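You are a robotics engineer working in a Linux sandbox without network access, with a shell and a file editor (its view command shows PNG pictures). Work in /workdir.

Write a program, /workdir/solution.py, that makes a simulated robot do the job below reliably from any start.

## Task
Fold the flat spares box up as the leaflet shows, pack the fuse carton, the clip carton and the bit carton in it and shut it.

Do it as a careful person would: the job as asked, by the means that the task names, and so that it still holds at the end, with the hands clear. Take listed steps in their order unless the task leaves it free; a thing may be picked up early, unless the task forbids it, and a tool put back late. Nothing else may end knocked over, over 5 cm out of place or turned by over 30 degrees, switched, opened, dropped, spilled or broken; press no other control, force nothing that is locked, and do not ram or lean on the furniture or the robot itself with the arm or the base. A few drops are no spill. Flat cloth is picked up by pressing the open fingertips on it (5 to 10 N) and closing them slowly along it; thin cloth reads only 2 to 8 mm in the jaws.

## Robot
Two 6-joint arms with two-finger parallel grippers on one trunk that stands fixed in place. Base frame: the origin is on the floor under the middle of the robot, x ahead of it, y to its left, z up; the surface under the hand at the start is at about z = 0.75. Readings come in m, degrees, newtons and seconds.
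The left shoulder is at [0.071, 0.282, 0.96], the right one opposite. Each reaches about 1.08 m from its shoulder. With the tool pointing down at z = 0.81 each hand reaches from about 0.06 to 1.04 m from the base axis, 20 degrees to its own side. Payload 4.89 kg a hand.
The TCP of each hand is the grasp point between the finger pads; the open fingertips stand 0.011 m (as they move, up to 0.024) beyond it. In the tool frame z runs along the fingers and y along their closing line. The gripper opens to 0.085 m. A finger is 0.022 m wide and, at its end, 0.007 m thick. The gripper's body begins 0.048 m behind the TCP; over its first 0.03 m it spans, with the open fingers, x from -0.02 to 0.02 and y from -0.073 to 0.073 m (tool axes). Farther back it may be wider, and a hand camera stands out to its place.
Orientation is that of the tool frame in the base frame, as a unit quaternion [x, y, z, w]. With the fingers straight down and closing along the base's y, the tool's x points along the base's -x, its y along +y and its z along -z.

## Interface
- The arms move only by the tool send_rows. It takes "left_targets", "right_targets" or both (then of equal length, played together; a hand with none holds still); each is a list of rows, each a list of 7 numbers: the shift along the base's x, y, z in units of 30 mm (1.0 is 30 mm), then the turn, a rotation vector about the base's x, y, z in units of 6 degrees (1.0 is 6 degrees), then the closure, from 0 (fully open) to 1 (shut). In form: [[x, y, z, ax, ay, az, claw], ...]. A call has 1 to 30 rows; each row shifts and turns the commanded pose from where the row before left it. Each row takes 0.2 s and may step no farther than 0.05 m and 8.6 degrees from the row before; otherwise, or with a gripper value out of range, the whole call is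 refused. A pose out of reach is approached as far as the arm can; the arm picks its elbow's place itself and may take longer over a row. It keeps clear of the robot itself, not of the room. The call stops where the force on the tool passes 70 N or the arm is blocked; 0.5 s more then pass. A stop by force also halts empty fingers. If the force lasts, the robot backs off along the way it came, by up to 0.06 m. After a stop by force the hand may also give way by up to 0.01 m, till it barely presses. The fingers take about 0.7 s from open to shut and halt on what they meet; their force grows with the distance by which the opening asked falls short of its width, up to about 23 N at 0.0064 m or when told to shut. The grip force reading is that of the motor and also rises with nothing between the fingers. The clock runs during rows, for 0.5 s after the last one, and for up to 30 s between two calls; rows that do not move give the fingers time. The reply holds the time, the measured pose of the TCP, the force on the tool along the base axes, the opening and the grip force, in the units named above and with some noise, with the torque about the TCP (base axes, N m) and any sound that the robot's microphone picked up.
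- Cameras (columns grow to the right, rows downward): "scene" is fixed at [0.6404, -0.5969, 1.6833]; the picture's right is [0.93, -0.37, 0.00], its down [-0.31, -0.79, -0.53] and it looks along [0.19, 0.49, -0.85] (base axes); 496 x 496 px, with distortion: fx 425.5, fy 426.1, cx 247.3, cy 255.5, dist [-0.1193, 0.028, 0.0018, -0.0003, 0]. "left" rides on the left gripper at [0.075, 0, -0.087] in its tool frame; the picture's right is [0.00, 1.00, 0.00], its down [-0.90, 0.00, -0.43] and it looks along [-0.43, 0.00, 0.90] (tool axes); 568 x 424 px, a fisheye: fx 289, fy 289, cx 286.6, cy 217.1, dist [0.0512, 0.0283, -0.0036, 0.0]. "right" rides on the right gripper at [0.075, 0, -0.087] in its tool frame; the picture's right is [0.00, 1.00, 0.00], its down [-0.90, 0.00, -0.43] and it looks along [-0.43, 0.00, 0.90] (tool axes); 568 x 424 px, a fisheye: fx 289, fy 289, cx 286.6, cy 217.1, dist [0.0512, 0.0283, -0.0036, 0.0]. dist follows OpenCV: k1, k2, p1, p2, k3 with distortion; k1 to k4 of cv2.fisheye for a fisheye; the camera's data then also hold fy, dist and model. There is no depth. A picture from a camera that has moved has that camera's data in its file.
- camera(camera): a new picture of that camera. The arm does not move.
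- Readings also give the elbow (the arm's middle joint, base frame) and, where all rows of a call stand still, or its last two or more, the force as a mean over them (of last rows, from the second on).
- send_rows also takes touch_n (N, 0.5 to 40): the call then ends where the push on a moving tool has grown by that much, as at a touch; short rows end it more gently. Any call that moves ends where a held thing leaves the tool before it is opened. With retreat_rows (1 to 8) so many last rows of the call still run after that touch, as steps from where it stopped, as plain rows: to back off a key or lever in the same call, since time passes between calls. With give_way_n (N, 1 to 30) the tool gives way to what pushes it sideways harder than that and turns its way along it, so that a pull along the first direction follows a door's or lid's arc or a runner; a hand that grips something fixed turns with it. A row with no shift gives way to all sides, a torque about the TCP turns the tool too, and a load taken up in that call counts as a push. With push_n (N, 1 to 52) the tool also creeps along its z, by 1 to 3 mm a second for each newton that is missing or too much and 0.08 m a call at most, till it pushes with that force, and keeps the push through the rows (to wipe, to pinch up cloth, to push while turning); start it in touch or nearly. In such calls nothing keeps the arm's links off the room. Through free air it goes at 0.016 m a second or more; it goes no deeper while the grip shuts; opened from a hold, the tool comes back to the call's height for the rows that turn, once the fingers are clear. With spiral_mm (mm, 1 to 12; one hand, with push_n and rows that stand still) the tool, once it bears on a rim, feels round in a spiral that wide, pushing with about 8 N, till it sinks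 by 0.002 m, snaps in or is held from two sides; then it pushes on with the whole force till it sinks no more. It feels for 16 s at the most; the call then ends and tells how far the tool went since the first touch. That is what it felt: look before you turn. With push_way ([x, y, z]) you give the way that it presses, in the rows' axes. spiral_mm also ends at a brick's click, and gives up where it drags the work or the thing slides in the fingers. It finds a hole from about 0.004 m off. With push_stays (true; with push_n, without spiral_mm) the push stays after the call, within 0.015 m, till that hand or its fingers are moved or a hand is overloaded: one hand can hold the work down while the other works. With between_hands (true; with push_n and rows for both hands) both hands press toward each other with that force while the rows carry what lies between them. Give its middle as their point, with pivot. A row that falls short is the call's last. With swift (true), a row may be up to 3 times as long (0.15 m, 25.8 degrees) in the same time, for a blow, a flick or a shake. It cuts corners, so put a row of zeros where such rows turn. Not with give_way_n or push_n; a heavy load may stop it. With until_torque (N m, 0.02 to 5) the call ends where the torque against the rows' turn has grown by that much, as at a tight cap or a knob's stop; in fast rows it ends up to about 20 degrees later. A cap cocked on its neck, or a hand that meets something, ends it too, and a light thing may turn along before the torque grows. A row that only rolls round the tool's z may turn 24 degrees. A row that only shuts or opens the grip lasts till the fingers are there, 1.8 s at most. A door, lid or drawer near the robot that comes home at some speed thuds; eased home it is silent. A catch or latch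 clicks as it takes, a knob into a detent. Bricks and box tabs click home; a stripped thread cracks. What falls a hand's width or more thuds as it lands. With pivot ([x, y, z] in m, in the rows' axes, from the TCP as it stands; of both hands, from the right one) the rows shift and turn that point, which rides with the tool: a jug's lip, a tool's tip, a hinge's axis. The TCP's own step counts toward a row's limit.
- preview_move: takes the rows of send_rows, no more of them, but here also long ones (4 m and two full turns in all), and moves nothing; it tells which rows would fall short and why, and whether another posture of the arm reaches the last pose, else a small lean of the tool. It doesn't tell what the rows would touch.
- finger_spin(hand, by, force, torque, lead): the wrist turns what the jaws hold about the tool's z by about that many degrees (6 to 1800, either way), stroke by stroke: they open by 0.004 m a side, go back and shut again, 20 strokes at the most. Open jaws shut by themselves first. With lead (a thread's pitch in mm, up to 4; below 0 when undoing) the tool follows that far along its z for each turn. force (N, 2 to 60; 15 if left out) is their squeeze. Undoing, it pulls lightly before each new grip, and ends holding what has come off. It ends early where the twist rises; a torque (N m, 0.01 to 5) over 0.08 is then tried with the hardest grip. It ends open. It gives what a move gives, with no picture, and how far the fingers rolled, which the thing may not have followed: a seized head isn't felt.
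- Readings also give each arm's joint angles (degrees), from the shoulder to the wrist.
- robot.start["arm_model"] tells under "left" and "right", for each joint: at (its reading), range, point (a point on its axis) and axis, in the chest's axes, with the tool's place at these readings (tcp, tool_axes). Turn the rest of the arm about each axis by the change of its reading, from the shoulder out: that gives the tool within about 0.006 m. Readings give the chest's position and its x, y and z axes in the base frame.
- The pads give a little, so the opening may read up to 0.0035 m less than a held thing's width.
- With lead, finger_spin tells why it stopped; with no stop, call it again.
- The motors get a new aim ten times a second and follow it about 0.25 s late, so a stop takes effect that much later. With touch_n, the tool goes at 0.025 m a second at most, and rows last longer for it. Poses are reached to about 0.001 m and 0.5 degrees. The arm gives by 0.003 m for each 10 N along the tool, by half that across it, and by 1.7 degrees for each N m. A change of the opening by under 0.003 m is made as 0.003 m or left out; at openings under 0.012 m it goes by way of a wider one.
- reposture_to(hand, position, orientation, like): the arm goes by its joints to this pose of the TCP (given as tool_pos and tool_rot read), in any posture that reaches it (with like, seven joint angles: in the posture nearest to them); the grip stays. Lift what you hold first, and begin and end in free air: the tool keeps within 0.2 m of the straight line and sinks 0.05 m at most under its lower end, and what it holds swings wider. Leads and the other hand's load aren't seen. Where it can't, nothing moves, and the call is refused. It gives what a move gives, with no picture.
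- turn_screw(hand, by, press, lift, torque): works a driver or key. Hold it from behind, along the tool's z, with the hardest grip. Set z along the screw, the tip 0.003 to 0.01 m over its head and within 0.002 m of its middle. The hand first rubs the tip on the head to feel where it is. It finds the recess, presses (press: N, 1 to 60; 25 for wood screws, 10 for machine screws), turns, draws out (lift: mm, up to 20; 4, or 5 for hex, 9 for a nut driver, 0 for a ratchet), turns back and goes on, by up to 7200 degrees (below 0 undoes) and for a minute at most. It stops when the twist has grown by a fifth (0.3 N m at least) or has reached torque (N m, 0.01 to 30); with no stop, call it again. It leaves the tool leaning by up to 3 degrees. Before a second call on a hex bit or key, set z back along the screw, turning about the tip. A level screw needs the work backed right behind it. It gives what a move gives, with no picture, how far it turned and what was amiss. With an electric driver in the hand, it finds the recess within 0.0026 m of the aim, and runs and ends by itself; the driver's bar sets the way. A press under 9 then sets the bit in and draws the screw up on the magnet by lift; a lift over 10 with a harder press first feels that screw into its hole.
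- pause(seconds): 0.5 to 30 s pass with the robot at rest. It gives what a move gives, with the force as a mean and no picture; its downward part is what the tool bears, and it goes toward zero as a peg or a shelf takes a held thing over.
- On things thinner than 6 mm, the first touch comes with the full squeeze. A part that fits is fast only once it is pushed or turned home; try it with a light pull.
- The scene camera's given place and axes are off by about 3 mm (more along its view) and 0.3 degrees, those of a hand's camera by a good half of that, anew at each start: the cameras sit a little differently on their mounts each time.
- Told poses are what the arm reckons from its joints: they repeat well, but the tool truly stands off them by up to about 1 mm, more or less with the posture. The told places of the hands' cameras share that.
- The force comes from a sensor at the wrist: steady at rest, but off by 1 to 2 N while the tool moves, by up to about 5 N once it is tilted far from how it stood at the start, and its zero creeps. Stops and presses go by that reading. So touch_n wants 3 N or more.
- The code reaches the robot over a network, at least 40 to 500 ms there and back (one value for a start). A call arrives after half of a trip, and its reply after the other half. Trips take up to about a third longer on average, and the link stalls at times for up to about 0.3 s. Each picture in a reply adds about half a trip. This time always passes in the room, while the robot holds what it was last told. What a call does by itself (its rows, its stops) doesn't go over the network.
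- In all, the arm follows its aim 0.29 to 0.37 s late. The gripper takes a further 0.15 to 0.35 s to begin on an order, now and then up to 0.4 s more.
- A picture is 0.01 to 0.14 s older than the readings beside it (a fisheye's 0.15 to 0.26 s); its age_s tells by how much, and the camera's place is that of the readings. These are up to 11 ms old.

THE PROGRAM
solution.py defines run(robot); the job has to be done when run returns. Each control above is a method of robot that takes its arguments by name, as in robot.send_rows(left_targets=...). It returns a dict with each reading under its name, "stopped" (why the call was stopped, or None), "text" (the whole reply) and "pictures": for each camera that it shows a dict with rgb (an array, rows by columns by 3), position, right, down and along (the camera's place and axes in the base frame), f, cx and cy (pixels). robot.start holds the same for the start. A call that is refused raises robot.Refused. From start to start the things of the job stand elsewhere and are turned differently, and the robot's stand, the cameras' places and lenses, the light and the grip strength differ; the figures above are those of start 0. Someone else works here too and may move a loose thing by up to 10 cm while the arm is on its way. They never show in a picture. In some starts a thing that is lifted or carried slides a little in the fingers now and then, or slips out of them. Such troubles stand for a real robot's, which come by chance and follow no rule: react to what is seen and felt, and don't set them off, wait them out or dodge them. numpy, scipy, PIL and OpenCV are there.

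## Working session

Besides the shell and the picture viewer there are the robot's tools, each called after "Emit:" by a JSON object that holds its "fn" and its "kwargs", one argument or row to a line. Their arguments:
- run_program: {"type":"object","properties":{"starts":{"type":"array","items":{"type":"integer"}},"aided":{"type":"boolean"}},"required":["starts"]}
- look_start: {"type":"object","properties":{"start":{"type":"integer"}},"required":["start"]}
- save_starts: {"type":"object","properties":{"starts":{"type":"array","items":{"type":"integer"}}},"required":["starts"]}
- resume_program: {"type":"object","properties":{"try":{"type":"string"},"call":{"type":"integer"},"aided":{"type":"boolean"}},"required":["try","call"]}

Start 0 reads:
time_s: 0.0
left_tool_pos: [0.5948, 0.3289, 1.0044]
left_tool_rot: [0.001, 1.0, 0.0, 0.0]
left_ft_force: [0.0, 0.0, 0.0]
left_torque: [0.0, 0.0, 0.0]
left_finger_gap: 0.085
left_gripper_force: 0.1
left_joint angles: [-4.6, 7.8, 0.0, 102.3, 110.1, 90.0, -4.7]
left_elbow: [0.118, 0.4179, 1.3811]
right_tool_pos: [0.5516, -0.2241, 1.0721]
right_tool_rot: [0.001, 1.0, 0.0, 0.001]
right_ft_force: [0.0, 0.0, 0.0]
right_torque: [0.0, 0.0, 0.0]
right_finger_gap: 0.085
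right_gripper_force: 0.0
right_joint angles: [7.1, 3.5, 0.0, 96.9, 100.5, 90.0, 7.1]
right_elbow: [0.0852, -0.4099, 1.3839]
chest position: [0.0, 0.0, 0.96]
chest axes: [[1.0, -0.0002, 0.0], [0.0002, 1.0, 0.0], [0.0, 0.0, 1.0]]
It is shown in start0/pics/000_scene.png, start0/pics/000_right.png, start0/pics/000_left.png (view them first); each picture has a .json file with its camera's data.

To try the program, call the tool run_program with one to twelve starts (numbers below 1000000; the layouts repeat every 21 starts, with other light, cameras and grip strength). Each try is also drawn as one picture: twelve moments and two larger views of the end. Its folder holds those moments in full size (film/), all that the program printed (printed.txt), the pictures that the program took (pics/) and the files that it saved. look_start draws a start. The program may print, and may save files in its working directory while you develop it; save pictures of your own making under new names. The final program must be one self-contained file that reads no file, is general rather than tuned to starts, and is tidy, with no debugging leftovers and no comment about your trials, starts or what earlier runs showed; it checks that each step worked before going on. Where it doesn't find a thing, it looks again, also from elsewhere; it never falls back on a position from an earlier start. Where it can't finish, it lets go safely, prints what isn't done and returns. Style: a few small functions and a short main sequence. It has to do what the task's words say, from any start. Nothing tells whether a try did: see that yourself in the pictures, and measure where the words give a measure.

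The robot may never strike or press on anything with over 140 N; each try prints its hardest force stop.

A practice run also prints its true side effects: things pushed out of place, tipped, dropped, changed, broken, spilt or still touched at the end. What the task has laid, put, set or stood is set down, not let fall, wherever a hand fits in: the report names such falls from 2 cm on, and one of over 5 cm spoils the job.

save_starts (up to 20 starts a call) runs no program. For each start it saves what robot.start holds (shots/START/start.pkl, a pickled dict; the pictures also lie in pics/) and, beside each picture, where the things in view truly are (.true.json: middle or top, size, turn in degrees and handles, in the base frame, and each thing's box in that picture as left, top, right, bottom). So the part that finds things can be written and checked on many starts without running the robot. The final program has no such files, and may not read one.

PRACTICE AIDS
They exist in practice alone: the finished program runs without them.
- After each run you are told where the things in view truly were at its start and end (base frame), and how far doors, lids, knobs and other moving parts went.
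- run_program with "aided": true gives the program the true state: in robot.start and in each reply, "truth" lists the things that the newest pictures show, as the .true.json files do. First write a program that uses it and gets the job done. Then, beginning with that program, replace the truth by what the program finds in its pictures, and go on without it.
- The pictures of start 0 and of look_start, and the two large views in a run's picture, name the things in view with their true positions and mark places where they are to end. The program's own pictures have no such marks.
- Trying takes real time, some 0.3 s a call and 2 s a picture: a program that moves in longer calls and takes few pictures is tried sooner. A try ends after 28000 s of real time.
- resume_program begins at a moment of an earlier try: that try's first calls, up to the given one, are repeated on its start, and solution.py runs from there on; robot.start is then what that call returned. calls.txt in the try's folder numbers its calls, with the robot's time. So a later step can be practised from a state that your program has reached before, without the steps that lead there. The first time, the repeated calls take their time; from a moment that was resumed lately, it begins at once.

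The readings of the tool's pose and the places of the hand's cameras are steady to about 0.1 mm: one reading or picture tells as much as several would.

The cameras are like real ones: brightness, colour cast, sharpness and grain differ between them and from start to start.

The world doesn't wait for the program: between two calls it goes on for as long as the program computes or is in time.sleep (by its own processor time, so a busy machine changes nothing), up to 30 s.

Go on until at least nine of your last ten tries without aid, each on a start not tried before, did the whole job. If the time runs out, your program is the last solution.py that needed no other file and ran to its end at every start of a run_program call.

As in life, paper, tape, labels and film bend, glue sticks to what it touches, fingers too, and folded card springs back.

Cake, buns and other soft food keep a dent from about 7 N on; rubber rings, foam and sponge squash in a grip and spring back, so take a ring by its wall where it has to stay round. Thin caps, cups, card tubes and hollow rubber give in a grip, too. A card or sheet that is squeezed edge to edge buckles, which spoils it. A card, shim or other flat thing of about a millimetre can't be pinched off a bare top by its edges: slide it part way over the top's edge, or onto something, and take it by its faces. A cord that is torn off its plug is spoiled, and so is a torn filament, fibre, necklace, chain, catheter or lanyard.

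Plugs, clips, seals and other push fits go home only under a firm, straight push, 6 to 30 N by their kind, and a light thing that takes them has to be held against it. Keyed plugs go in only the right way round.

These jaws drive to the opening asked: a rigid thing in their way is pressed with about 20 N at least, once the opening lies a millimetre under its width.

```bash
cd /workdir; ls -laR . | head -60; nproc; free -g; python3 -c "import numpy, scipy, cv2, PIL; print(numpy.__version__, scipy.__version__, cv2.__version__, PIL.__version__)"
```

```text
.:
total 16
drwxr-xr-x  4 agent agent 4096 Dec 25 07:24 .
drwxr-xr-x 22 root  root  4096 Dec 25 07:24 ..
drwxr-xr-x  2 agent agent 4096 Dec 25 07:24 pics
drwxr-xr-x  3 agent agent 4096 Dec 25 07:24 start0

./pics:
total 8
drwxr-xr-x 2 agent agent 4096 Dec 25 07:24 .
drwxr-xr-x 4 agent agent 4096 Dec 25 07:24 ..

./start0:
total 12
drwxr-xr-x 3 agent agent 4096 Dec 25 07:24 .
drwxr-xr-x 4 agent agent 4096 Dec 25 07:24 ..
drwxr-xr-x 2 agent agent 4096 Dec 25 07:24 pics

./start0/pics:
total 980
drwxr-xr-x 2 agent agent   4096 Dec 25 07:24 .
drwxr-xr-x 3 agent agent   4096 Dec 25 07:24 ..
-rw-r--r-- 1 agent agent    270 Jan  1  1970 000_left.json
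-rw-r--r-- 1 agent agent 315592 Jan  1  1970 000_left.png
-rw-r--r-- 1 agent agent    271 Jan  1  1970 000_right.json
-rw-r--r-- 1 agent agent 306894 Jan  1  1970 000_right.png
-rw-r--r-- 1 agent agent    277 Jan  1  1970 000_scene.json
-rw-r--r-- 1 agent agent 355125 Jan  1  1970 000_scene.png
2
               total        used        free      shared  buff/cache   available
Mem:               3           0           3           0           0           3
Swap:              0           0           0
2.3.5 1.16.1 4.12.0 12.3.0
```

View /workdir/start0/pics/000_scene.png

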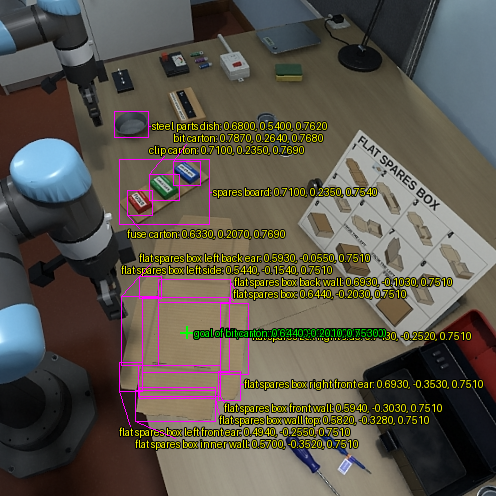

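View /workdir/start0/pics/000_right.png

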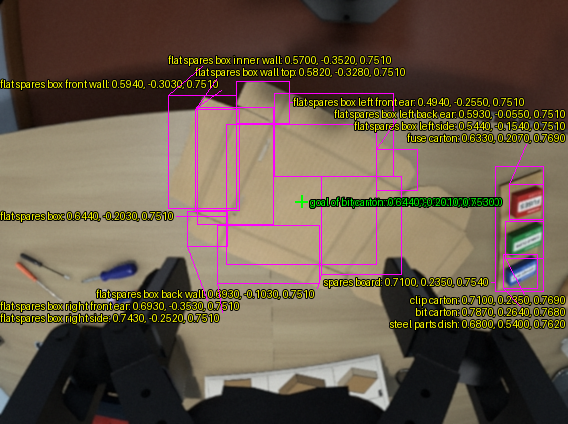

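View /workdir/start0/pics/000_left.png

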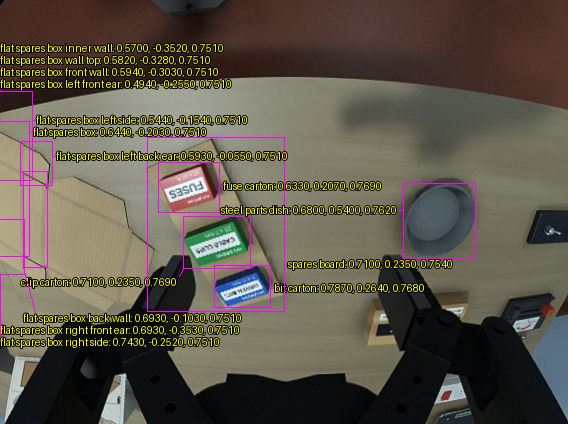

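Emit:
{"fn": "save_starts", "kwargs": {
  "starts": [0,1,2,3,4,5,6,7,8,9,10,11,12,13,14,15,16,17,18,19]
}}

```text
shots/0: start.pkl, pics/000_scene.true.json, pics/000_right.true.json, pics/000_left.true.json
shots/1: start.pkl, pics/000_scene.true.json, pics/000_right.true.json, pics/000_left.true.json
shots/2: start.pkl, pics/000_scene.true.json, pics/000_right.true.json, pics/000_left.true.json
shots/3: start.pkl, pics/000_scene.true.json, pics/000_right.true.json, pics/000_left.true.json
shots/4: start.pkl, pics/000_scene.true.json, pics/000_right.true.json, pics/000_left.true.json
shots/5: start.pkl, pics/000_scene.true.json, pics/000_right.true.json, pics/000_left.true.json
shots/6: start.pkl, pics/000_scene.true.json, pics/000_right.true.json, pics/000_left.true.json
shots/7: start.pkl, pics/000_scene.true.json, pics/000_right.true.json, pics/000_left.true.json
shots/8: start.pkl, pics/000_scene.true.json, pics/000_right.true.json, pics/000_left.true.json
shots/9: start.pkl, pics/000_scene.true.json, pics/000_right.true.json, pics/000_left.true.json
shots/10: start.pkl, pics/000_scene.true.json, pics/000_right.true.json, pics/000_left.true.json
shots/11: start.pkl, pics/000_scene.true.json, pics/000_right.true.json, pics/000_left.true.json
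shots/12: start.pkl, pics/000_scene.true.json, pics/000_right.true.json, pics/000_left.true.json
shots/13: start.pkl, pics/000_scene.true.json, pics/000_right.true.json, pics/000_left.true.json
shots/14: start.pkl, pics/000_scene.true.json, pics/000_right.true.json, pics/000_left.true.json
shots/15: start.pkl, pics/000_scene.true.json, pics/000_right.true.json, pics/000_left.true.json
shots/16: start.pkl, pics/000_scene.true.json, pics/000_right.true.json, pics/000_left.true.json
shots/17: start.pkl, pics/000_scene.true.json, pics/000_right.true.json, pics/000_left.true.json
shots/18: start.pkl, pics/000_scene.true.json, pics/000_right.true.json, pics/000_left.true.json
shots/19: start.pkl, pics/000_scene.true.json, pics/000_right.true.json, pics/000_left.true.json
```

```bash
cd /workdir; cat start0/pics/*.json; ls -R shots | head -40
```

```text
{"position": [0.5186, 0.3274, 1.0911], "right": [0.0025, 1.0, -0.0012], "down": [0.9027, -0.0017, 0.4302], "along": [0.4302, -0.0021, -0.9027], "f": 289.0, "cx": 286.6, "cy": 217.1, "fy": 289.0, "dist": [0.0512, 0.0283, -0.0036, 0.0], "model": "fisheye", "age_s": 0.172}{"position": [0.4756, -0.2231, 1.1594], "right": [0.0027, 1.0, -0.0014], "down": [0.9018, -0.0018, 0.4321], "along": [0.4321, -0.0024, -0.9018], "f": 289.0, "cx": 286.6, "cy": 217.1, "fy": 289.0, "dist": [0.0512, 0.0283, -0.0036, 0.0], "model": "fisheye", "age_s": 0.222}{"position": [0.6404, -0.5969, 1.6833], "right": [0.9303, -0.3669, 0.0], "down": [-0.3113, -0.7893, -0.5292], "along": [0.1941, 0.4923, -0.8485], "f": 425.5, "cx": 247.3, "cy": 255.5, "fy": 426.1, "dist": [-0.1193, 0.028, 0.0018, -0.0003, 0], "model": "radial", "age_s": 0.092}shots:
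0
1
10
11
12
13
14
15
16
17
18
19
2
3
4
5
6
7
8
9

shots/0:
pics
start.pkl

shots/0/pics:
000_left.json
000_left.png
000_left.true.json
000_right.json
000_right.png
000_right.true.json
000_scene.json
000_scene.png
000_scene.true.json

shots/1:
pics
start.pkl
```

```bash
cd /workdir; cat shots/0/pics/000_scene.true.json | python3 -m json.tool --compact | head -c 9000; echo; python3 -c "
import pickle
s=pickle.load(open('shots/0/start.pkl','rb'))
for k,v in s.items():
    if k=='pictures':
        for c,p in v.items(): print(c,{a:(b if a!='rgb' else b.shape) for a,b in p.items()})
    else: print(k,':',v)
"
```

```text
{"time_s":0.0,"things":[{"name":"flat spares box","centre":[0.644,-0.203,0.751],"size":[0.173,0.173,0.003],"yaw":-26.0,"tilt":0,"foot_top_z":[0.75,0.753],"box":[142,297,229,372]},{"name":"fuse carton","centre":[0.633,0.207,0.769],"size":[0.06,0.044,0.02],"yaw":-74.0,"tilt":0,"foot_top_z":[0.759,0.779],"box":[127,190,152,215]},{"name":"flat spares box inside","top":[0.644,-0.201,0.753],"size":[0.146,0.136],"yaw":-26.0},{"name":"clip carton","centre":[0.71,0.235,0.769],"size":[0.075,0.046,0.021],"yaw":-70.0,"tilt":0,"foot_top_z":[0.759,0.78],"box":[149,174,179,200]},{"name":"bit carton","centre":[0.787,0.264,0.768],"size":[0.07,0.04,0.019],"yaw":-66.0,"tilt":0,"foot_top_z":[0.759,0.778],"box":[173,161,200,185]},{"name":"spares board","centre":[0.71,0.235,0.754],"size":[0.1,0.25,0.009],"yaw":-70.0,"tilt":0,"foot_top_z":[0.75,0.759],"box":[119,159,209,224]},{"name":"flat spares box left front ear","centre":[0.494,-0.255,0.751],"handles":[[0.493,-0.279,0.751]],"moves":"turns","axis":[-0.9,0.44,0.0],"pivot":[0.507,-0.228,0.751],"now":-0.0,"shut_open":[90.0,0.0],"box":[119,362,142,391]},{"name":"flat spares box left side","centre":[0.544,-0.154,0.751],"moves":"turns","axis":[0.44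,0.9,0.0],"pivot":[0.566,-0.165,0.751],"now":0.0,"shut_open":[90.0,0.0],"box":[121,296,158,365]},{"name":"flat spares box front wall","centre":[0.594,-0.303,0.751],"moves":"turns","axis":[-0.9,0.44,0.0],"pivot":[0.605,-0.281,0.751],"now":-0.0,"shut_open":[90.0,0.0],"box":[138,365,220,396]},{"name":"steel parts dish","centre":[0.68,0.54,0.762],"size":[0.105,0.102,0.024],"yaw":-90.0,"tilt":0,"foot_top_z":[0.75,0.774],"box":[114,111,148,137]},{"name":"flat spares box wall top","centre":[0.582,-0.328,0.751],"moves":"turns","axis":[-0.9,0.44,0.0],"pivot":[0.584,-0.325,0.751],"now":-0.0,"shut_open":[90.0,0.0],"box":[139,387,215,398]},{"name":"flat spares box inner wall","centre":[0.57,-0.352,0.751],"handles":[[0.563,-0.367,0.751]],"moves":"turns","axis":[-0.9,0.44,0.0],"pivot":[0.581,-0.331,0.751],"now":-0.0,"shut_open":[90.0,0.0],"box":[135,390,215,421]},{"name":"flat spares box left back ear","centre":[0.593,-0.055,0.751],"handles":[[0.611,-0.04,0.751]],"moves":"turns","axis":[0.9,-0.44,0.0],"pivot":[0.58,-0.079,0.751],"now":0.0,"shut_open":[90.0,0.0],"box":[139,276,161,298]},{"name":"flat spares box back wall","centre":[0.693,-0.103,0.751],"moves":"turns","axis":[0.9,-0.44,0.0],"pivot":[0.682,-0.125,0.751],"now":-0.0,"shut_open":[90.0,0.0],"box":[158,279,230,302]},{"name":"flat spares box right front ear","centre":[0.693,-0.353,0.751],"handles":[[0.679,-0.372,0.751]],"moves":"turns","axis":[-0.9,0.44,0.0],"pivot":[0.707,-0.327,0.751],"now":-0.0,"shut_open":[90.0,0.0],"box":[218,371,240,400]},{"name":"flat spares box right side","centre":[0.743,-0.252,0.751],"moves":"turns","axis":[-0.44,-0.9,0.0],"pivot":[0.721,-0.241,0.751],"now":0.0,"shut_open":[90.0,0.0],"box":[220,303,248,374]}]}

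stopped : None
text : time_s: 0.0
left_tool_pos: [0.5948, 0.3289, 1.0044]
left_tool_rot: [0.001, 1.0, 0.0, 0.0]
left_ft_force: [0.0, 0.0, 0.0]
left_torque: [0.0, 0.0, 0.0]
left_finger_gap: 0.085
left_gripper_force: 0.1
left_joint angles: [-4.6, 7.8, 0.0, 102.3, 110.1, 90.0, -4.7]
left_elbow: [0.118, 0.4179, 1.3811]
right_tool_pos: [0.5516, -0.2241, 1.0721]
right_tool_rot: [0.001, 1.0, 0.0, 0.001]
right_ft_force: [0.0, 0.0, 0.0]
right_torque: [0.0, 0.0, 0.0]
right_finger_gap: 0.085
right_gripper_force: 0.0
right_joint angles: [7.1, 3.5, 0.0, 96.9, 100.5, 90.0, 7.1]
right_elbow: [0.0852, -0.4099, 1.3839]
chest position: [0.0, 0.0, 0.96]
chest axes: [[1.0, -0.0002, 0.0], [0.0002, 1.0, 0.0], [0.0, 0.0, 1.0]]
time_s : 0.0
left_tool_pos : [0.5948, 0.3289, 1.0044]
left_tool_rot : [0.001, 1.0, 0.0, 0.0]
left_ft_force : [0.0, 0.0, 0.0]
left_torque : [0.0, 0.0, 0.0]
left_finger_gap : 0.085
left_gripper_force : 0.1
left_joint angles : [-4.6, 7.8, 0.0, 102.3, 110.1, 90.0, -4.7]
left_elbow : [0.118, 0.4179, 1.3811]
right_tool_pos : [0.5516, -0.2241, 1.0721]
right_tool_rot : [0.001, 1.0, 0.0, 0.001]
right_ft_force : [0.0, 0.0, 0.0]
right_torque : [0.0, 0.0, 0.0]
right_finger_gap : 0.085
right_gripper_force : 0.0
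right_joint angles : [7.1, 3.5, 0.0, 96.9, 100.5, 90.0, 7.1]
right_elbow : [0.0852, -0.4099, 1.3839]
chest position : [0.0, 0.0, 0.96]
chest axes : [[1.0, -0.0002, 0.0], [0.0002, 1.0, 0.0], [0.0, 0.0, 1.0]]
scene {'position': array([ 0.6404, -0.5969,  1.6833]), 'right': array([ 0.9303, -0.3669,  0.    ]), 'down': array([-0.3113, -0.7893, -0.5292]), 'along': array([ 0.1941,  0.4923, -0.8485]), 'f': 425.5, 'cx': 247.3, 'cy': 255.5, 'fy': 426.1, 'dist': array([-0.1193,  0.028 ,  0.0018, -0.0003,  0.    ]), 'model': 'radial', 'age_s': 0.092, 'rgb': (496, 496, 3)}
right {'position': array([ 0.4756, -0.2231,  1.1594]), 'right': array([ 0.0027,  1.    , -0.0014]), 'down': array([ 0.9018, -0.0018,  0.4321]), 'along': array([ 0.4321, -0.0024, -0.9018]), 'f': 289.0, 'cx': 286.6, 'cy': 217.1, 'fy': 289.0, 'dist': array([ 0.0512,  0.0283, -0.0036,  0.    ]), 'model': 'fisheye', 'age_s': 0.222, 'rgb': (424, 568, 3)}
left {'position': array([0.5186, 0.3274, 1.0911]), 'right': array([ 0.0025,  1.    , -0.0012]), 'down': array([ 0.9027, -0.0017,  0.4302]), 'along': array([ 0.4302, -0.0021, -0.9027]), 'f': 289.0, 'cx': 286.6, 'cy': 217.1, 'fy': 289.0, 'dist': array([ 0.0512,  0.0283, -0.0036,  0.    ]), 'model': 'fisheye', 'age_s': 0.172, 'rgb': (424, 568, 3)}
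arm_model : {'left': {'at': [-4.63, 7.75, 0.0, 102.34, 110.13, 90.01, -4.68], 'range': [[-170.0, 170.0], [-95.0, 112.0], [0.0, 0.0], [2.0, 164.0], [-66.0, 273.0], [-170.0, 170.0], [-175.0, 175.0]], 'point': [[0.06, 0.42, 0.0], [0.0712, 0.2824, 0.0], [0.0712, 0.2824, 0.0], [0.1177, 0.4177, 0.4211], [0.4847, 0.4474, 0.2864], [0.4949, 0.3208, 0.2864], [0.5947, 0.3289, 0.1865]], 'axis': [[0.0, 0.0, -1.0], [-0.0808, 0.9967, 0.0], [0.0, 0.0, 0.0], [-0.0808, 0.9967, 0.0], [0.0808, -0.9967, 0.0], [0.9967, 0.0808, 0.0006], [-0.0006, -0.0002, 1.0]], 'slides': [False, False, False, False, False, False, False], 'tcp': [0.5947, 0.3289, 0.0444], 'tool_axes': [[-1.0, 0.0007, -0.0006], [0.0007, 1.0, 0.0002], [0.0006, 0.0002, -1.0]]}, 'right': {'at': [7.07, 3.49, 0.0, 96.86, 100.48, 90.02, 7.12], 'range': [[-170.0, 170.0], [-95.0, 112.0], [0.0, 0.0], [2.0, 164.0], [-66.0, 273.0], [-170.0, 170.0], [-175.0, 175.0]], 'point': [[0.06, -0.42, 0.0], [0.043, -0.2831, 0.0], [0.043, -0.2831, 0.0], [0.0848, -0.4099, 0.4242], [0.4675, -0.3624, 0.3538], [0.4519, -0.2364, 0.3538], [0.5513, -0.224, 0.254]], 'axis': [[0.0, 0.0, 1.0], [-0.1231, 0.9924, 0.0], [0.0, 0.0, 0.0], [-0.1231, 0.9924, 0.0], [0.1231, -0.9924, 0.0], [-0.9924, -0.1231, -0.0024], [0.0024, -0.0001, -1.0]], 'slides': [False, False, False, False, False, False, False], 'tcp': [0.5517, -0.2241, 0.112], 'tool_axes': [[-1.0, 0.0008, -0.0024], [0.0008, 1.0, -0.0001], [0.0024, -0.0001, -1.0]]}}
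```

```bash
cd /workdir; mkdir -p v; python3 -c "
from PIL import Image
im=Image.open('shots/0/pics/000_scene.png'); im.resize((1488,1488),Image.LANCZOS).save('v/a.png')
im=Image.open('shots/0/pics/000_right.png'); im.resize((568*3,424*3),Image.LANCZOS).save('v/b.png')
"
```

```text
(no output)
```

View /workdir/v/a.png

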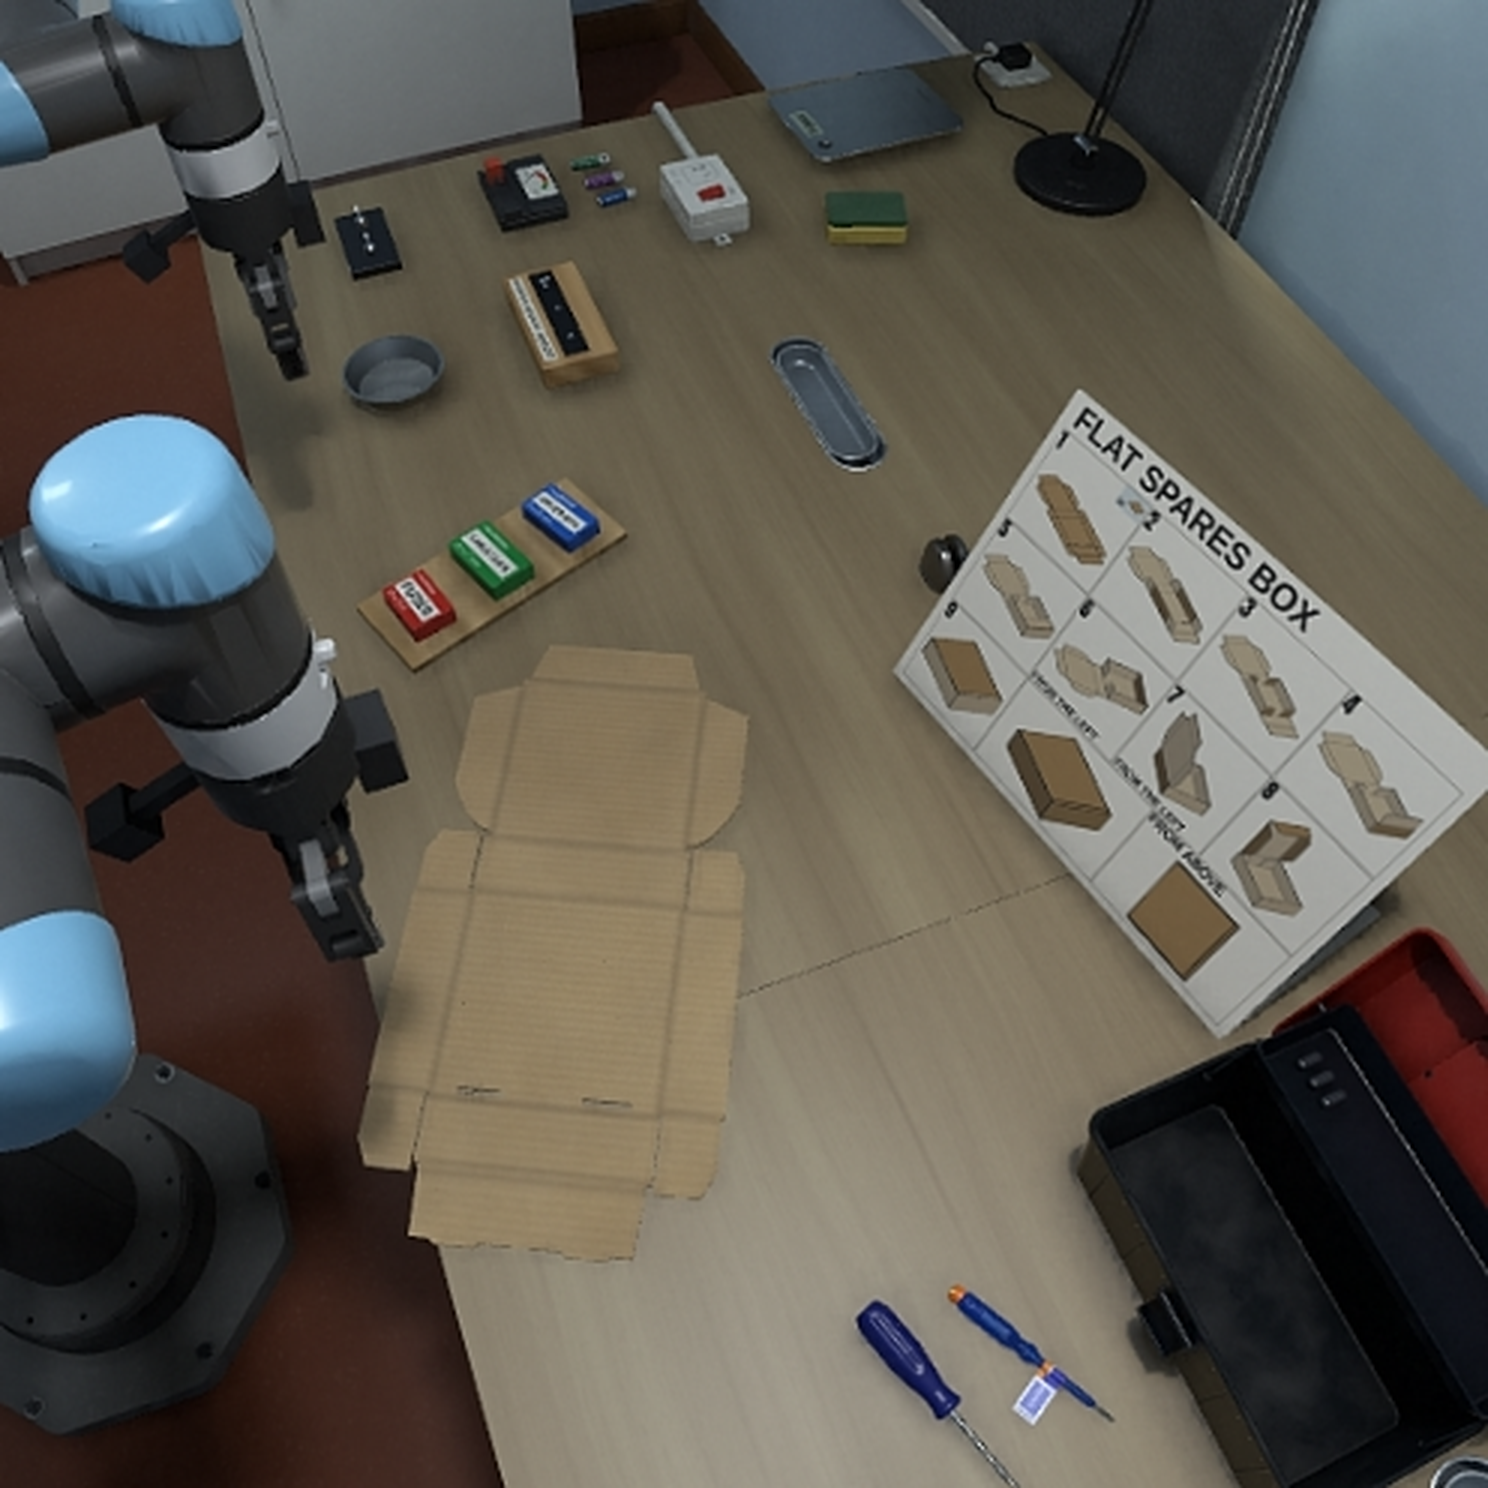

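View /workdir/v/b.png

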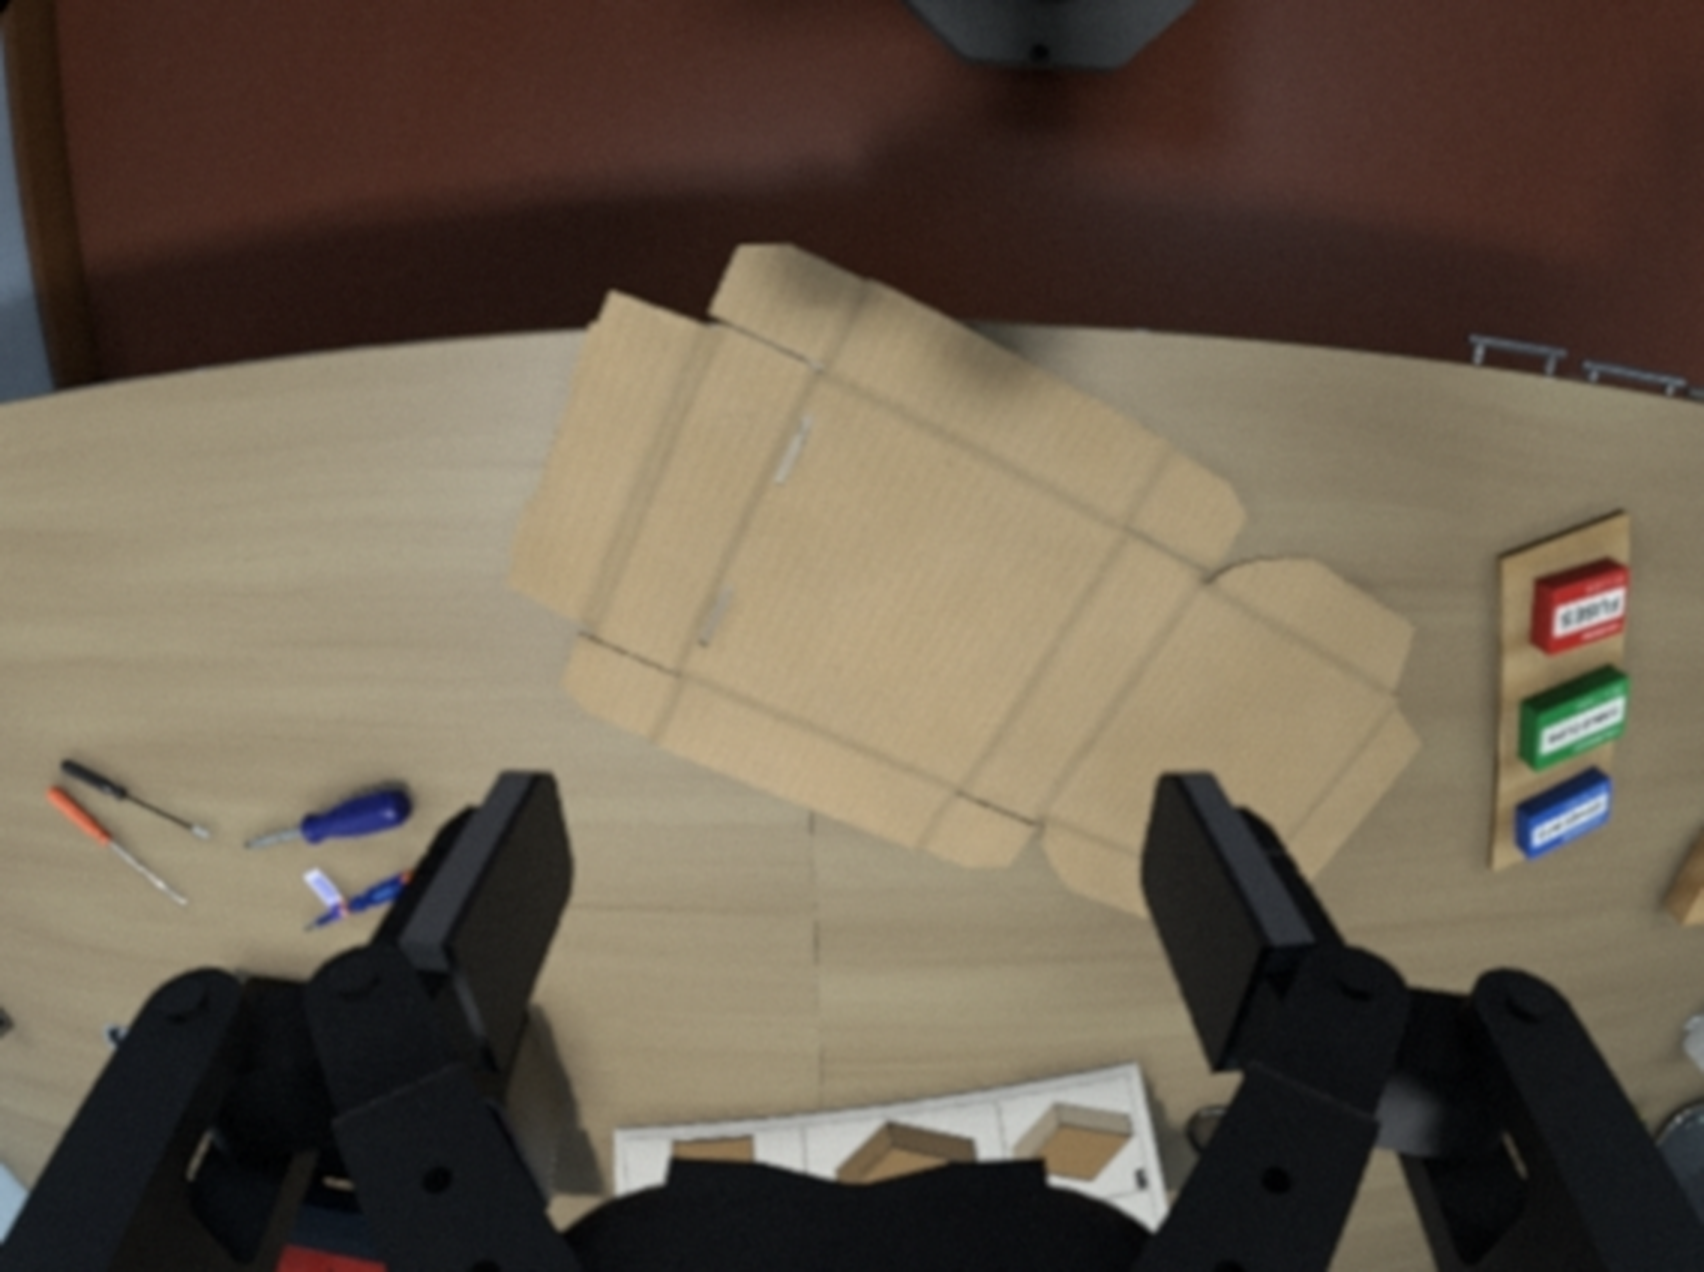

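```bash
cd /workdir; python3 -c "
from PIL import Image
for k in range(2):
    W=Image.new('RGB',(496*4,496*3))
    for i in range(12):
        s=k*12+i
        if s>19: break
        W.paste(Image.open(f'shots/{s}/pics/000_scene.png'),((i%4)*496,(i//4)*496))
    W.save(f'v/m{k}.png')
import json,pickle
for s in range(20):
    T={}
    for c in ['scene','left','right']:
        for t in json.load(open(f'shots/{s}/pics/000_{c}.true.json'))['things']: T[t['name']]=t
    st=pickle.load(open(f'shots/{s}/start.pkl','rb'))
    print(s, st['left_tool_pos'], st['right_tool_pos'],st['chest position'])
    for n in ['flat spares box','flat spares box inside','fuse carton','clip carton','bit carton','spares board']:
        t=T.get(n)
        if t: print('   ',n,t.get('centre',t.get('top')),t['size'],t['yaw'])
    print('   ',[n for n in T if 'flat' not in n and 'carton' not in n])
"
```

```text
0 [0.5948, 0.3289, 1.0044] [0.5516, -0.2241, 1.0721] [0.0, 0.0, 0.96]
    flat spares box [0.644, -0.203, 0.751] [0.173, 0.173, 0.003] -26.0
    flat spares box inside [0.644, -0.201, 0.753] [0.146, 0.136] -26.0
    fuse carton [0.633, 0.207, 0.769] [0.06, 0.044, 0.02] -74.0
    clip carton [0.71, 0.235, 0.769] [0.075, 0.046, 0.021] -70.0
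    bit carton [0.787, 0.264, 0.768] [0.07, 0.04, 0.019] -66.0
    spares board [0.71, 0.235, 0.754] [0.1, 0.25, 0.009] -70.0
    ['spares board', 'steel parts dish']
1 [0.6673, 0.2241, 1.0461] [0.6486, -0.3169, 1.0848] [-0.0001, -0.0, 0.9598]
    flat spares box [0.707, -0.218, 0.751] [0.173, 0.173, 0.003] -8.0
    flat spares box inside [0.707, -0.216, 0.753] [0.146, 0.136] -8.0
    fuse carton [0.689, 0.229, 0.769] [0.06, 0.044, 0.02] -100.0
    clip carton [0.771, 0.221, 0.769] [0.075, 0.046, 0.021] -96.0
    bit carton [0.852, 0.213, 0.768] [0.07, 0.04, 0.019] -92.0
    spares board [0.771, 0.221, 0.754] [0.1, 0.25, 0.009] -96.0
    ['spares board']
2 [0.5469, 0.3824, 1.0066] [0.5384, -0.1556, 1.003] [-0.0, 0.0001, 0.9598]
    flat spares box [0.739, -0.137, 0.751] [0.173, 0.173, 0.003] -1.0
    flat spares box inside [0.739, -0.135, 0.753] [0.146, 0.136] -1.0
    fuse carton [0.627, 0.305, 0.769] [0.06, 0.044, 0.02] -98.0
    clip carton [0.709, 0.298, 0.769] [0.075, 0.046, 0.021] -94.0
    bit carton [0.79, 0.292, 0.768] [0.07, 0.04, 0.019] -90.0
    spares board [0.709, 0.298, 0.754] [0.1, 0.25, 0.009] -94.0
    ['spares board', 'steel parts dish']
3 [0.6754, 0.377, 1.001] [0.5445, -0.1334, 1.0534] [0.0001, 0.0001, 0.96]
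    flat spares box [0.793, -0.038, 0.751] [0.173, 0.173, 0.003] 145.0
    flat spares box inside [0.792, -0.039, 0.753] [0.146, 0.136] 145.0
    fuse carton [0.639, 0.306, 0.769] [0.06, 0.044, 0.02] -113.0
    clip carton [0.716, 0.279, 0.769] [0.075, 0.046, 0.021] -109.0
    bit carton [0.794, 0.252, 0.768] [0.07, 0.04, 0.019] -105.0
    spares board [0.716, 0.279, 0.754] [0.1, 0.25, 0.009] -109.0
    ['spares board', 'steel parts dish', 'screw practice block']
4 [0.6616, 0.3575, 1.0219] [0.6773, -0.2197, 0.986] [0.0001, 0.0001, 0.9601]
    flat spares box [0.735, -0.228, 0.751] [0.173, 0.173, 0.003] -8.0
    flat spares box inside [0.735, -0.226, 0.753] [0.146, 0.136] -8.0
    fuse carton [0.833, 0.216, 0.769] [0.06, 0.044, 0.02] 77.0
    clip carton [0.752, 0.228, 0.769] [0.075, 0.046, 0.021] 81.0
    bit carton [0.671, 0.241, 0.768] [0.07, 0.04, 0.019] 85.0
    spares board [0.752, 0.228, 0.754] [0.1, 0.25, 0.009] 81.0
    ['spares board']
5 [0.6962, 0.3099, 1.0008] [0.6122, -0.2627, 1.0301] [-0.0001, -0.0, 0.9599]
    flat spares box [0.839, -0.285, 0.751] [0.173, 0.173, 0.003] 16.0
    flat spares box inside [0.838, -0.283, 0.753] [0.146, 0.136] 16.0
    fuse carton [0.757, 0.316, 0.769] [0.06, 0.044, 0.02] 172.0
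    clip carton [0.752, 0.234, 0.769] [0.075, 0.046, 0.021] 176.0
    bit carton [0.747, 0.152, 0.768] [0.07, 0.04, 0.019] -180.0
    spares board [0.752, 0.234, 0.754] [0.1, 0.25, 0.009] 176.0
    ['spares board', 'steel parts dish']
6 [0.5136, 0.2248, 1.0621] [0.6681, -0.1764, 0.996] [-0.0002, -0.0003, 0.96]
    flat spares box [0.76, -0.192, 0.751] [0.173, 0.173, 0.003] 27.0
    flat spares box inside [0.759, -0.191, 0.753] [0.146, 0.136] 27.0
    fuse carton [0.78, 0.204, 0.769] [0.06, 0.044, 0.02] -4.0
    clip carton [0.78, 0.286, 0.769] [0.075, 0.046, 0.021] 0.0
    bit carton [0.779, 0.368, 0.768] [0.07, 0.04, 0.019] 4.0
    []
7 [0.5579, 0.2876, 1.0437] [0.5775, -0.2898, 1.0549] [-0.0, -0.0, 0.9601]
    flat spares box [0.808, -0.271, 0.751] [0.173, 0.173, 0.003] -10.0
    flat spares box inside [0.809, -0.269, 0.753] [0.146, 0.136] -10.0
    fuse carton [0.743, 0.175, 0.769] [0.06, 0.044, 0.02] -83.0
    clip carton [0.823, 0.191, 0.769] [0.075, 0.046, 0.021] -79.0
    bit carton [0.904, 0.206, 0.768] [0.07, 0.04, 0.019] -75.0
    spares board [0.823, 0.191, 0.754] [0.1, 0.25, 0.009] -79.0
    ['spares board', 'steel parts dish']
8 [0.6647, 0.3234, 0.9868] [0.5774, -0.1732, 1.0089] [0.0001, 0.0002, 0.9599]
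    flat spares box [0.732, -0.191, 0.751] [0.173, 0.173, 0.003] -8.0
    flat spares box inside [0.733, -0.189, 0.753] [0.146, 0.136] -8.0
    fuse carton [0.582, 0.278, 0.769] [0.06, 0.044, 0.02] -110.0
    clip carton [0.661, 0.255, 0.769] [0.075, 0.046, 0.021] -106.0
    bit carton [0.74, 0.232, 0.768] [0.07, 0.04, 0.019] -102.0
    spares board [0.661, 0.255, 0.754] [0.1, 0.25, 0.009] -106.0
    ['spares board', 'steel parts dish']
9 [0.6299, 0.3976, 0.9921] [0.536, -0.1639, 1.0278] [0.0002, -0.0002, 0.9601]
    flat spares box [0.776, -0.04, 0.751] [0.173, 0.173, 0.003] -150.0
    flat spares box inside [0.777, -0.042, 0.753] [0.146, 0.136] -150.0
    fuse carton [0.856, 0.242, 0.769] [0.06, 0.044, 0.02] 60.0
    clip carton [0.783, 0.278, 0.769] [0.075, 0.046, 0.021] 64.0
    bit carton [0.709, 0.314, 0.768] [0.07, 0.04, 0.019] 68.0
    spares board [0.783, 0.278, 0.754] [0.1, 0.25, 0.009] 64.0
    ['spares board', 'steel parts dish']
10 [0.6366, 0.1972, 0.9942] [0.6822, -0.3169, 1.0162] [-0.0, -0.0001, 0.9601]
    flat spares box [0.675, -0.28, 0.751] [0.173, 0.173, 0.003] 9.0
    flat spares box inside [0.675, -0.278, 0.753] [0.146, 0.136] 9.0
    fuse carton [0.647, 0.212, 0.769] [0.06, 0.044, 0.02] -123.0
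    clip carton [0.719, 0.172, 0.769] [0.075, 0.046, 0.021] -119.0
    bit carton [0.791, 0.133, 0.768] [0.07, 0.04, 0.019] -115.0
    spares board [0.719, 0.172, 0.754] [0.1, 0.25, 0.009] -119.0
    ['spares board']
11 [0.6452, 0.381, 0.9838] [0.6565, -0.3084, 1.072] [-0.0002, -0.0, 0.96]
    flat spares box [0.781, -0.181, 0.751] [0.173, 0.173, 0.003] -11.0
    flat spares box inside [0.782, -0.179, 0.753] [0.146, 0.136] -11.0
    fuse carton [0.783, 0.231, 0.769] [0.06, 0.044, 0.02] -66.0
    clip carton [0.856, 0.27, 0.769] [0.075, 0.046, 0.021] -62.0
    bit carton [0.928, 0.308, 0.768] [0.07, 0.04, 0.019] -58.0
    spares board [0.856, 0.27, 0.754] [0.1, 0.25, 0.009] -62.0
    ['spares board', 'steel parts dish']
12 [0.5774, 0.2204, 1.0917] [0.5711, -0.2577, 1.0396] [0.0001, -0.0001, 0.9601]
    flat spares box [0.714, -0.246, 0.751] [0.173, 0.173, 0.003] 3.0
    flat spares box inside [0.714, -0.245, 0.753] [0.146, 0.136] 3.0
    fuse carton [0.679, 0.201, 0.769] [0.06, 0.044, 0.02] -111.0
    clip carton [0.758, 0.177, 0.769] [0.075, 0.046, 0.021] -107.0
    bit carton [0.836, 0.153, 0.768] [0.07, 0.04, 0.019] -103.0
    spares board [0.758, 0.177, 0.754] [0.1, 0.25, 0.009] -107.0
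    ['spares board']
13 [0.6192, 0.336, 1.0475] [0.5373, -0.1599, 1.0787] [-0.0002, 0.0, 0.9601]
    flat spares box [0.696, -0.068, 0.751] [0.173, 0.173, 0.003] -19.0
    flat spares box inside [0.697, -0.066, 0.753] [0.146, 0.136] -19.0
    fuse carton [0.837, 0.339, 0.769] [0.06, 0.044, 0.02] 94.0
    clip carton [0.756, 0.328, 0.769] [0.075, 0.046, 0.021] 98.0
    bit carton [0.675, 0.317, 0.768] [0.07, 0.04, 0.019] 102.0
    spares board [0.756, 0.328, 0.754] [0.1, 0.25, 0.009] 98.0
    ['spares board']
14 [0.6428, 0.2738, 1.0873] [0.7111, -0.3697, 0.9868] [-0.0001, -0.0001, 0.9598]
    flat spares box [0.727, -0.243, 0.751] [0.173, 0.173, 0.003] 19.0
    flat spares box inside [0.727, -0.242, 0.753] [0.146, 0.136] 19.0
    fuse carton [0.607, 0.162, 0.769] [0.06, 0.044, 0.02] -103.0
    clip carton [0.688, 0.149, 0.769] [0.075, 0.046, 0.021] -99.0
    bit carton [0.769, 0.136, 0.768] [0.07, 0.04, 0.019] -95.0
    spares board [0.688, 0.149, 0.754] [0.1, 0.25, 0.009] -99.0
    ['big cross-head screwdriver', 'spares board']
15 [0.5793, 0.3489, 1.087] [0.5498, -0.108, 1.0473] [0.0001, -0.0, 0.9601]
    flat spares box [0.837, -0.13, 0.751] [0.173, 0.173, 0.003] 25.0
    flat spares box inside [0.836, -0.128, 0.753] [0.146, 0.136] 25.0
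    fuse carton [0.878, 0.335, 0.769] [0.06, 0.044, 0.02] 101.0
    clip carton [0.799, 0.314, 0.769] [0.075, 0.046, 0.021] 105.0
    bit carton [0.719, 0.292, 0.768] [0.07, 0.04, 0.019] 109.0
    spares board [0.799, 0.314, 0.754] [0.1, 0.25, 0.009] 105.0
    ['spares board']
16 [0.5845, 0.4567, 0.9939] [0.6163, -0.1615, 1.0844] [0.0001, 0.0001, 0.9599]
    flat spares box [0.679, -0.065, 0.751] [0.173, 0.173, 0.003] -42.0
    flat spares box inside [0.68, -0.064, 0.753] [0.146, 0.136] -42.0
    fuse carton [0.792, 0.296, 0.769] [0.06, 0.044, 0.02] 62.0
    clip carton [0.717, 0.329, 0.769] [0.075, 0.046, 0.021] 66.0
    bit carton [0.642, 0.362, 0.768] [0.07, 0.04, 0.019] 70.0
    spares board [0.717, 0.329, 0.754] [0.1, 0.25, 0.009] 66.0
    ['spares board', 'steel parts dish']
17 [0.6591, 0.3354, 1.0148] [0.5588, -0.2114, 1.0013] [0.0001, -0.0001, 0.9601]
    flat spares box [0.671, -0.169, 0.751] [0.173, 0.173, 0.003] -71.0
    flat spares box inside [0.673, -0.169, 0.753] [0.146, 0.136] -71.0
    fuse carton [0.64, 0.218, 0.769] [0.06, 0.044, 0.02] -62.0
    clip carton [0.709, 0.262, 0.769] [0.075, 0.046, 0.021] -58.0
    bit carton [0.778, 0.305, 0.768] [0.07, 0.04, 0.019] -54.0
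    spares board [0.709, 0.262, 0.754] [0.1, 0.25, 0.009] -58.0
    ['spares board']
18 [0.5213, 0.3045, 0.9881] [0.5472, -0.1208, 0.9946] [-0.0002, 0.0001, 0.96]
    flat spares box [0.839, -0.047, 0.751] [0.173, 0.173, 0.003] 156.0
    flat spares box inside [0.838, -0.049, 0.753] [0.146, 0.136] 156.0
    fuse carton [0.696, 0.302, 0.769] [0.06, 0.044, 0.02] -77.0
    clip carton [0.775, 0.326, 0.769] [0.075, 0.046, 0.021] -73.0
    bit carton [0.853, 0.351, 0.768] [0.07, 0.04, 0.019] -69.0
    spares board [0.775, 0.326, 0.754] [0.1, 0.25, 0.009] -73.0
    ['spares board']
19 [0.5451, 0.316, 0.9836] [0.6087, -0.1156, 1.0611] [-0.0001, -0.0, 0.96]
    flat spares box [0.765, -0.051, 0.751] [0.173, 0.173, 0.003] 143.0
    flat spares box inside [0.764, -0.053, 0.753] [0.146, 0.136] 143.0
    fuse carton [0.682, 0.278, 0.769] [0.06, 0.044, 0.02] -123.0
    clip carton [0.754, 0.239, 0.769] [0.075, 0.046, 0.021] -119.0
    bit carton [0.826, 0.2, 0.768] [0.07, 0.04, 0.019] -115.0
    spares board [0.754, 0.239, 0.754] [0.1, 0.25, 0.009] -119.0
    ['spares board']
```

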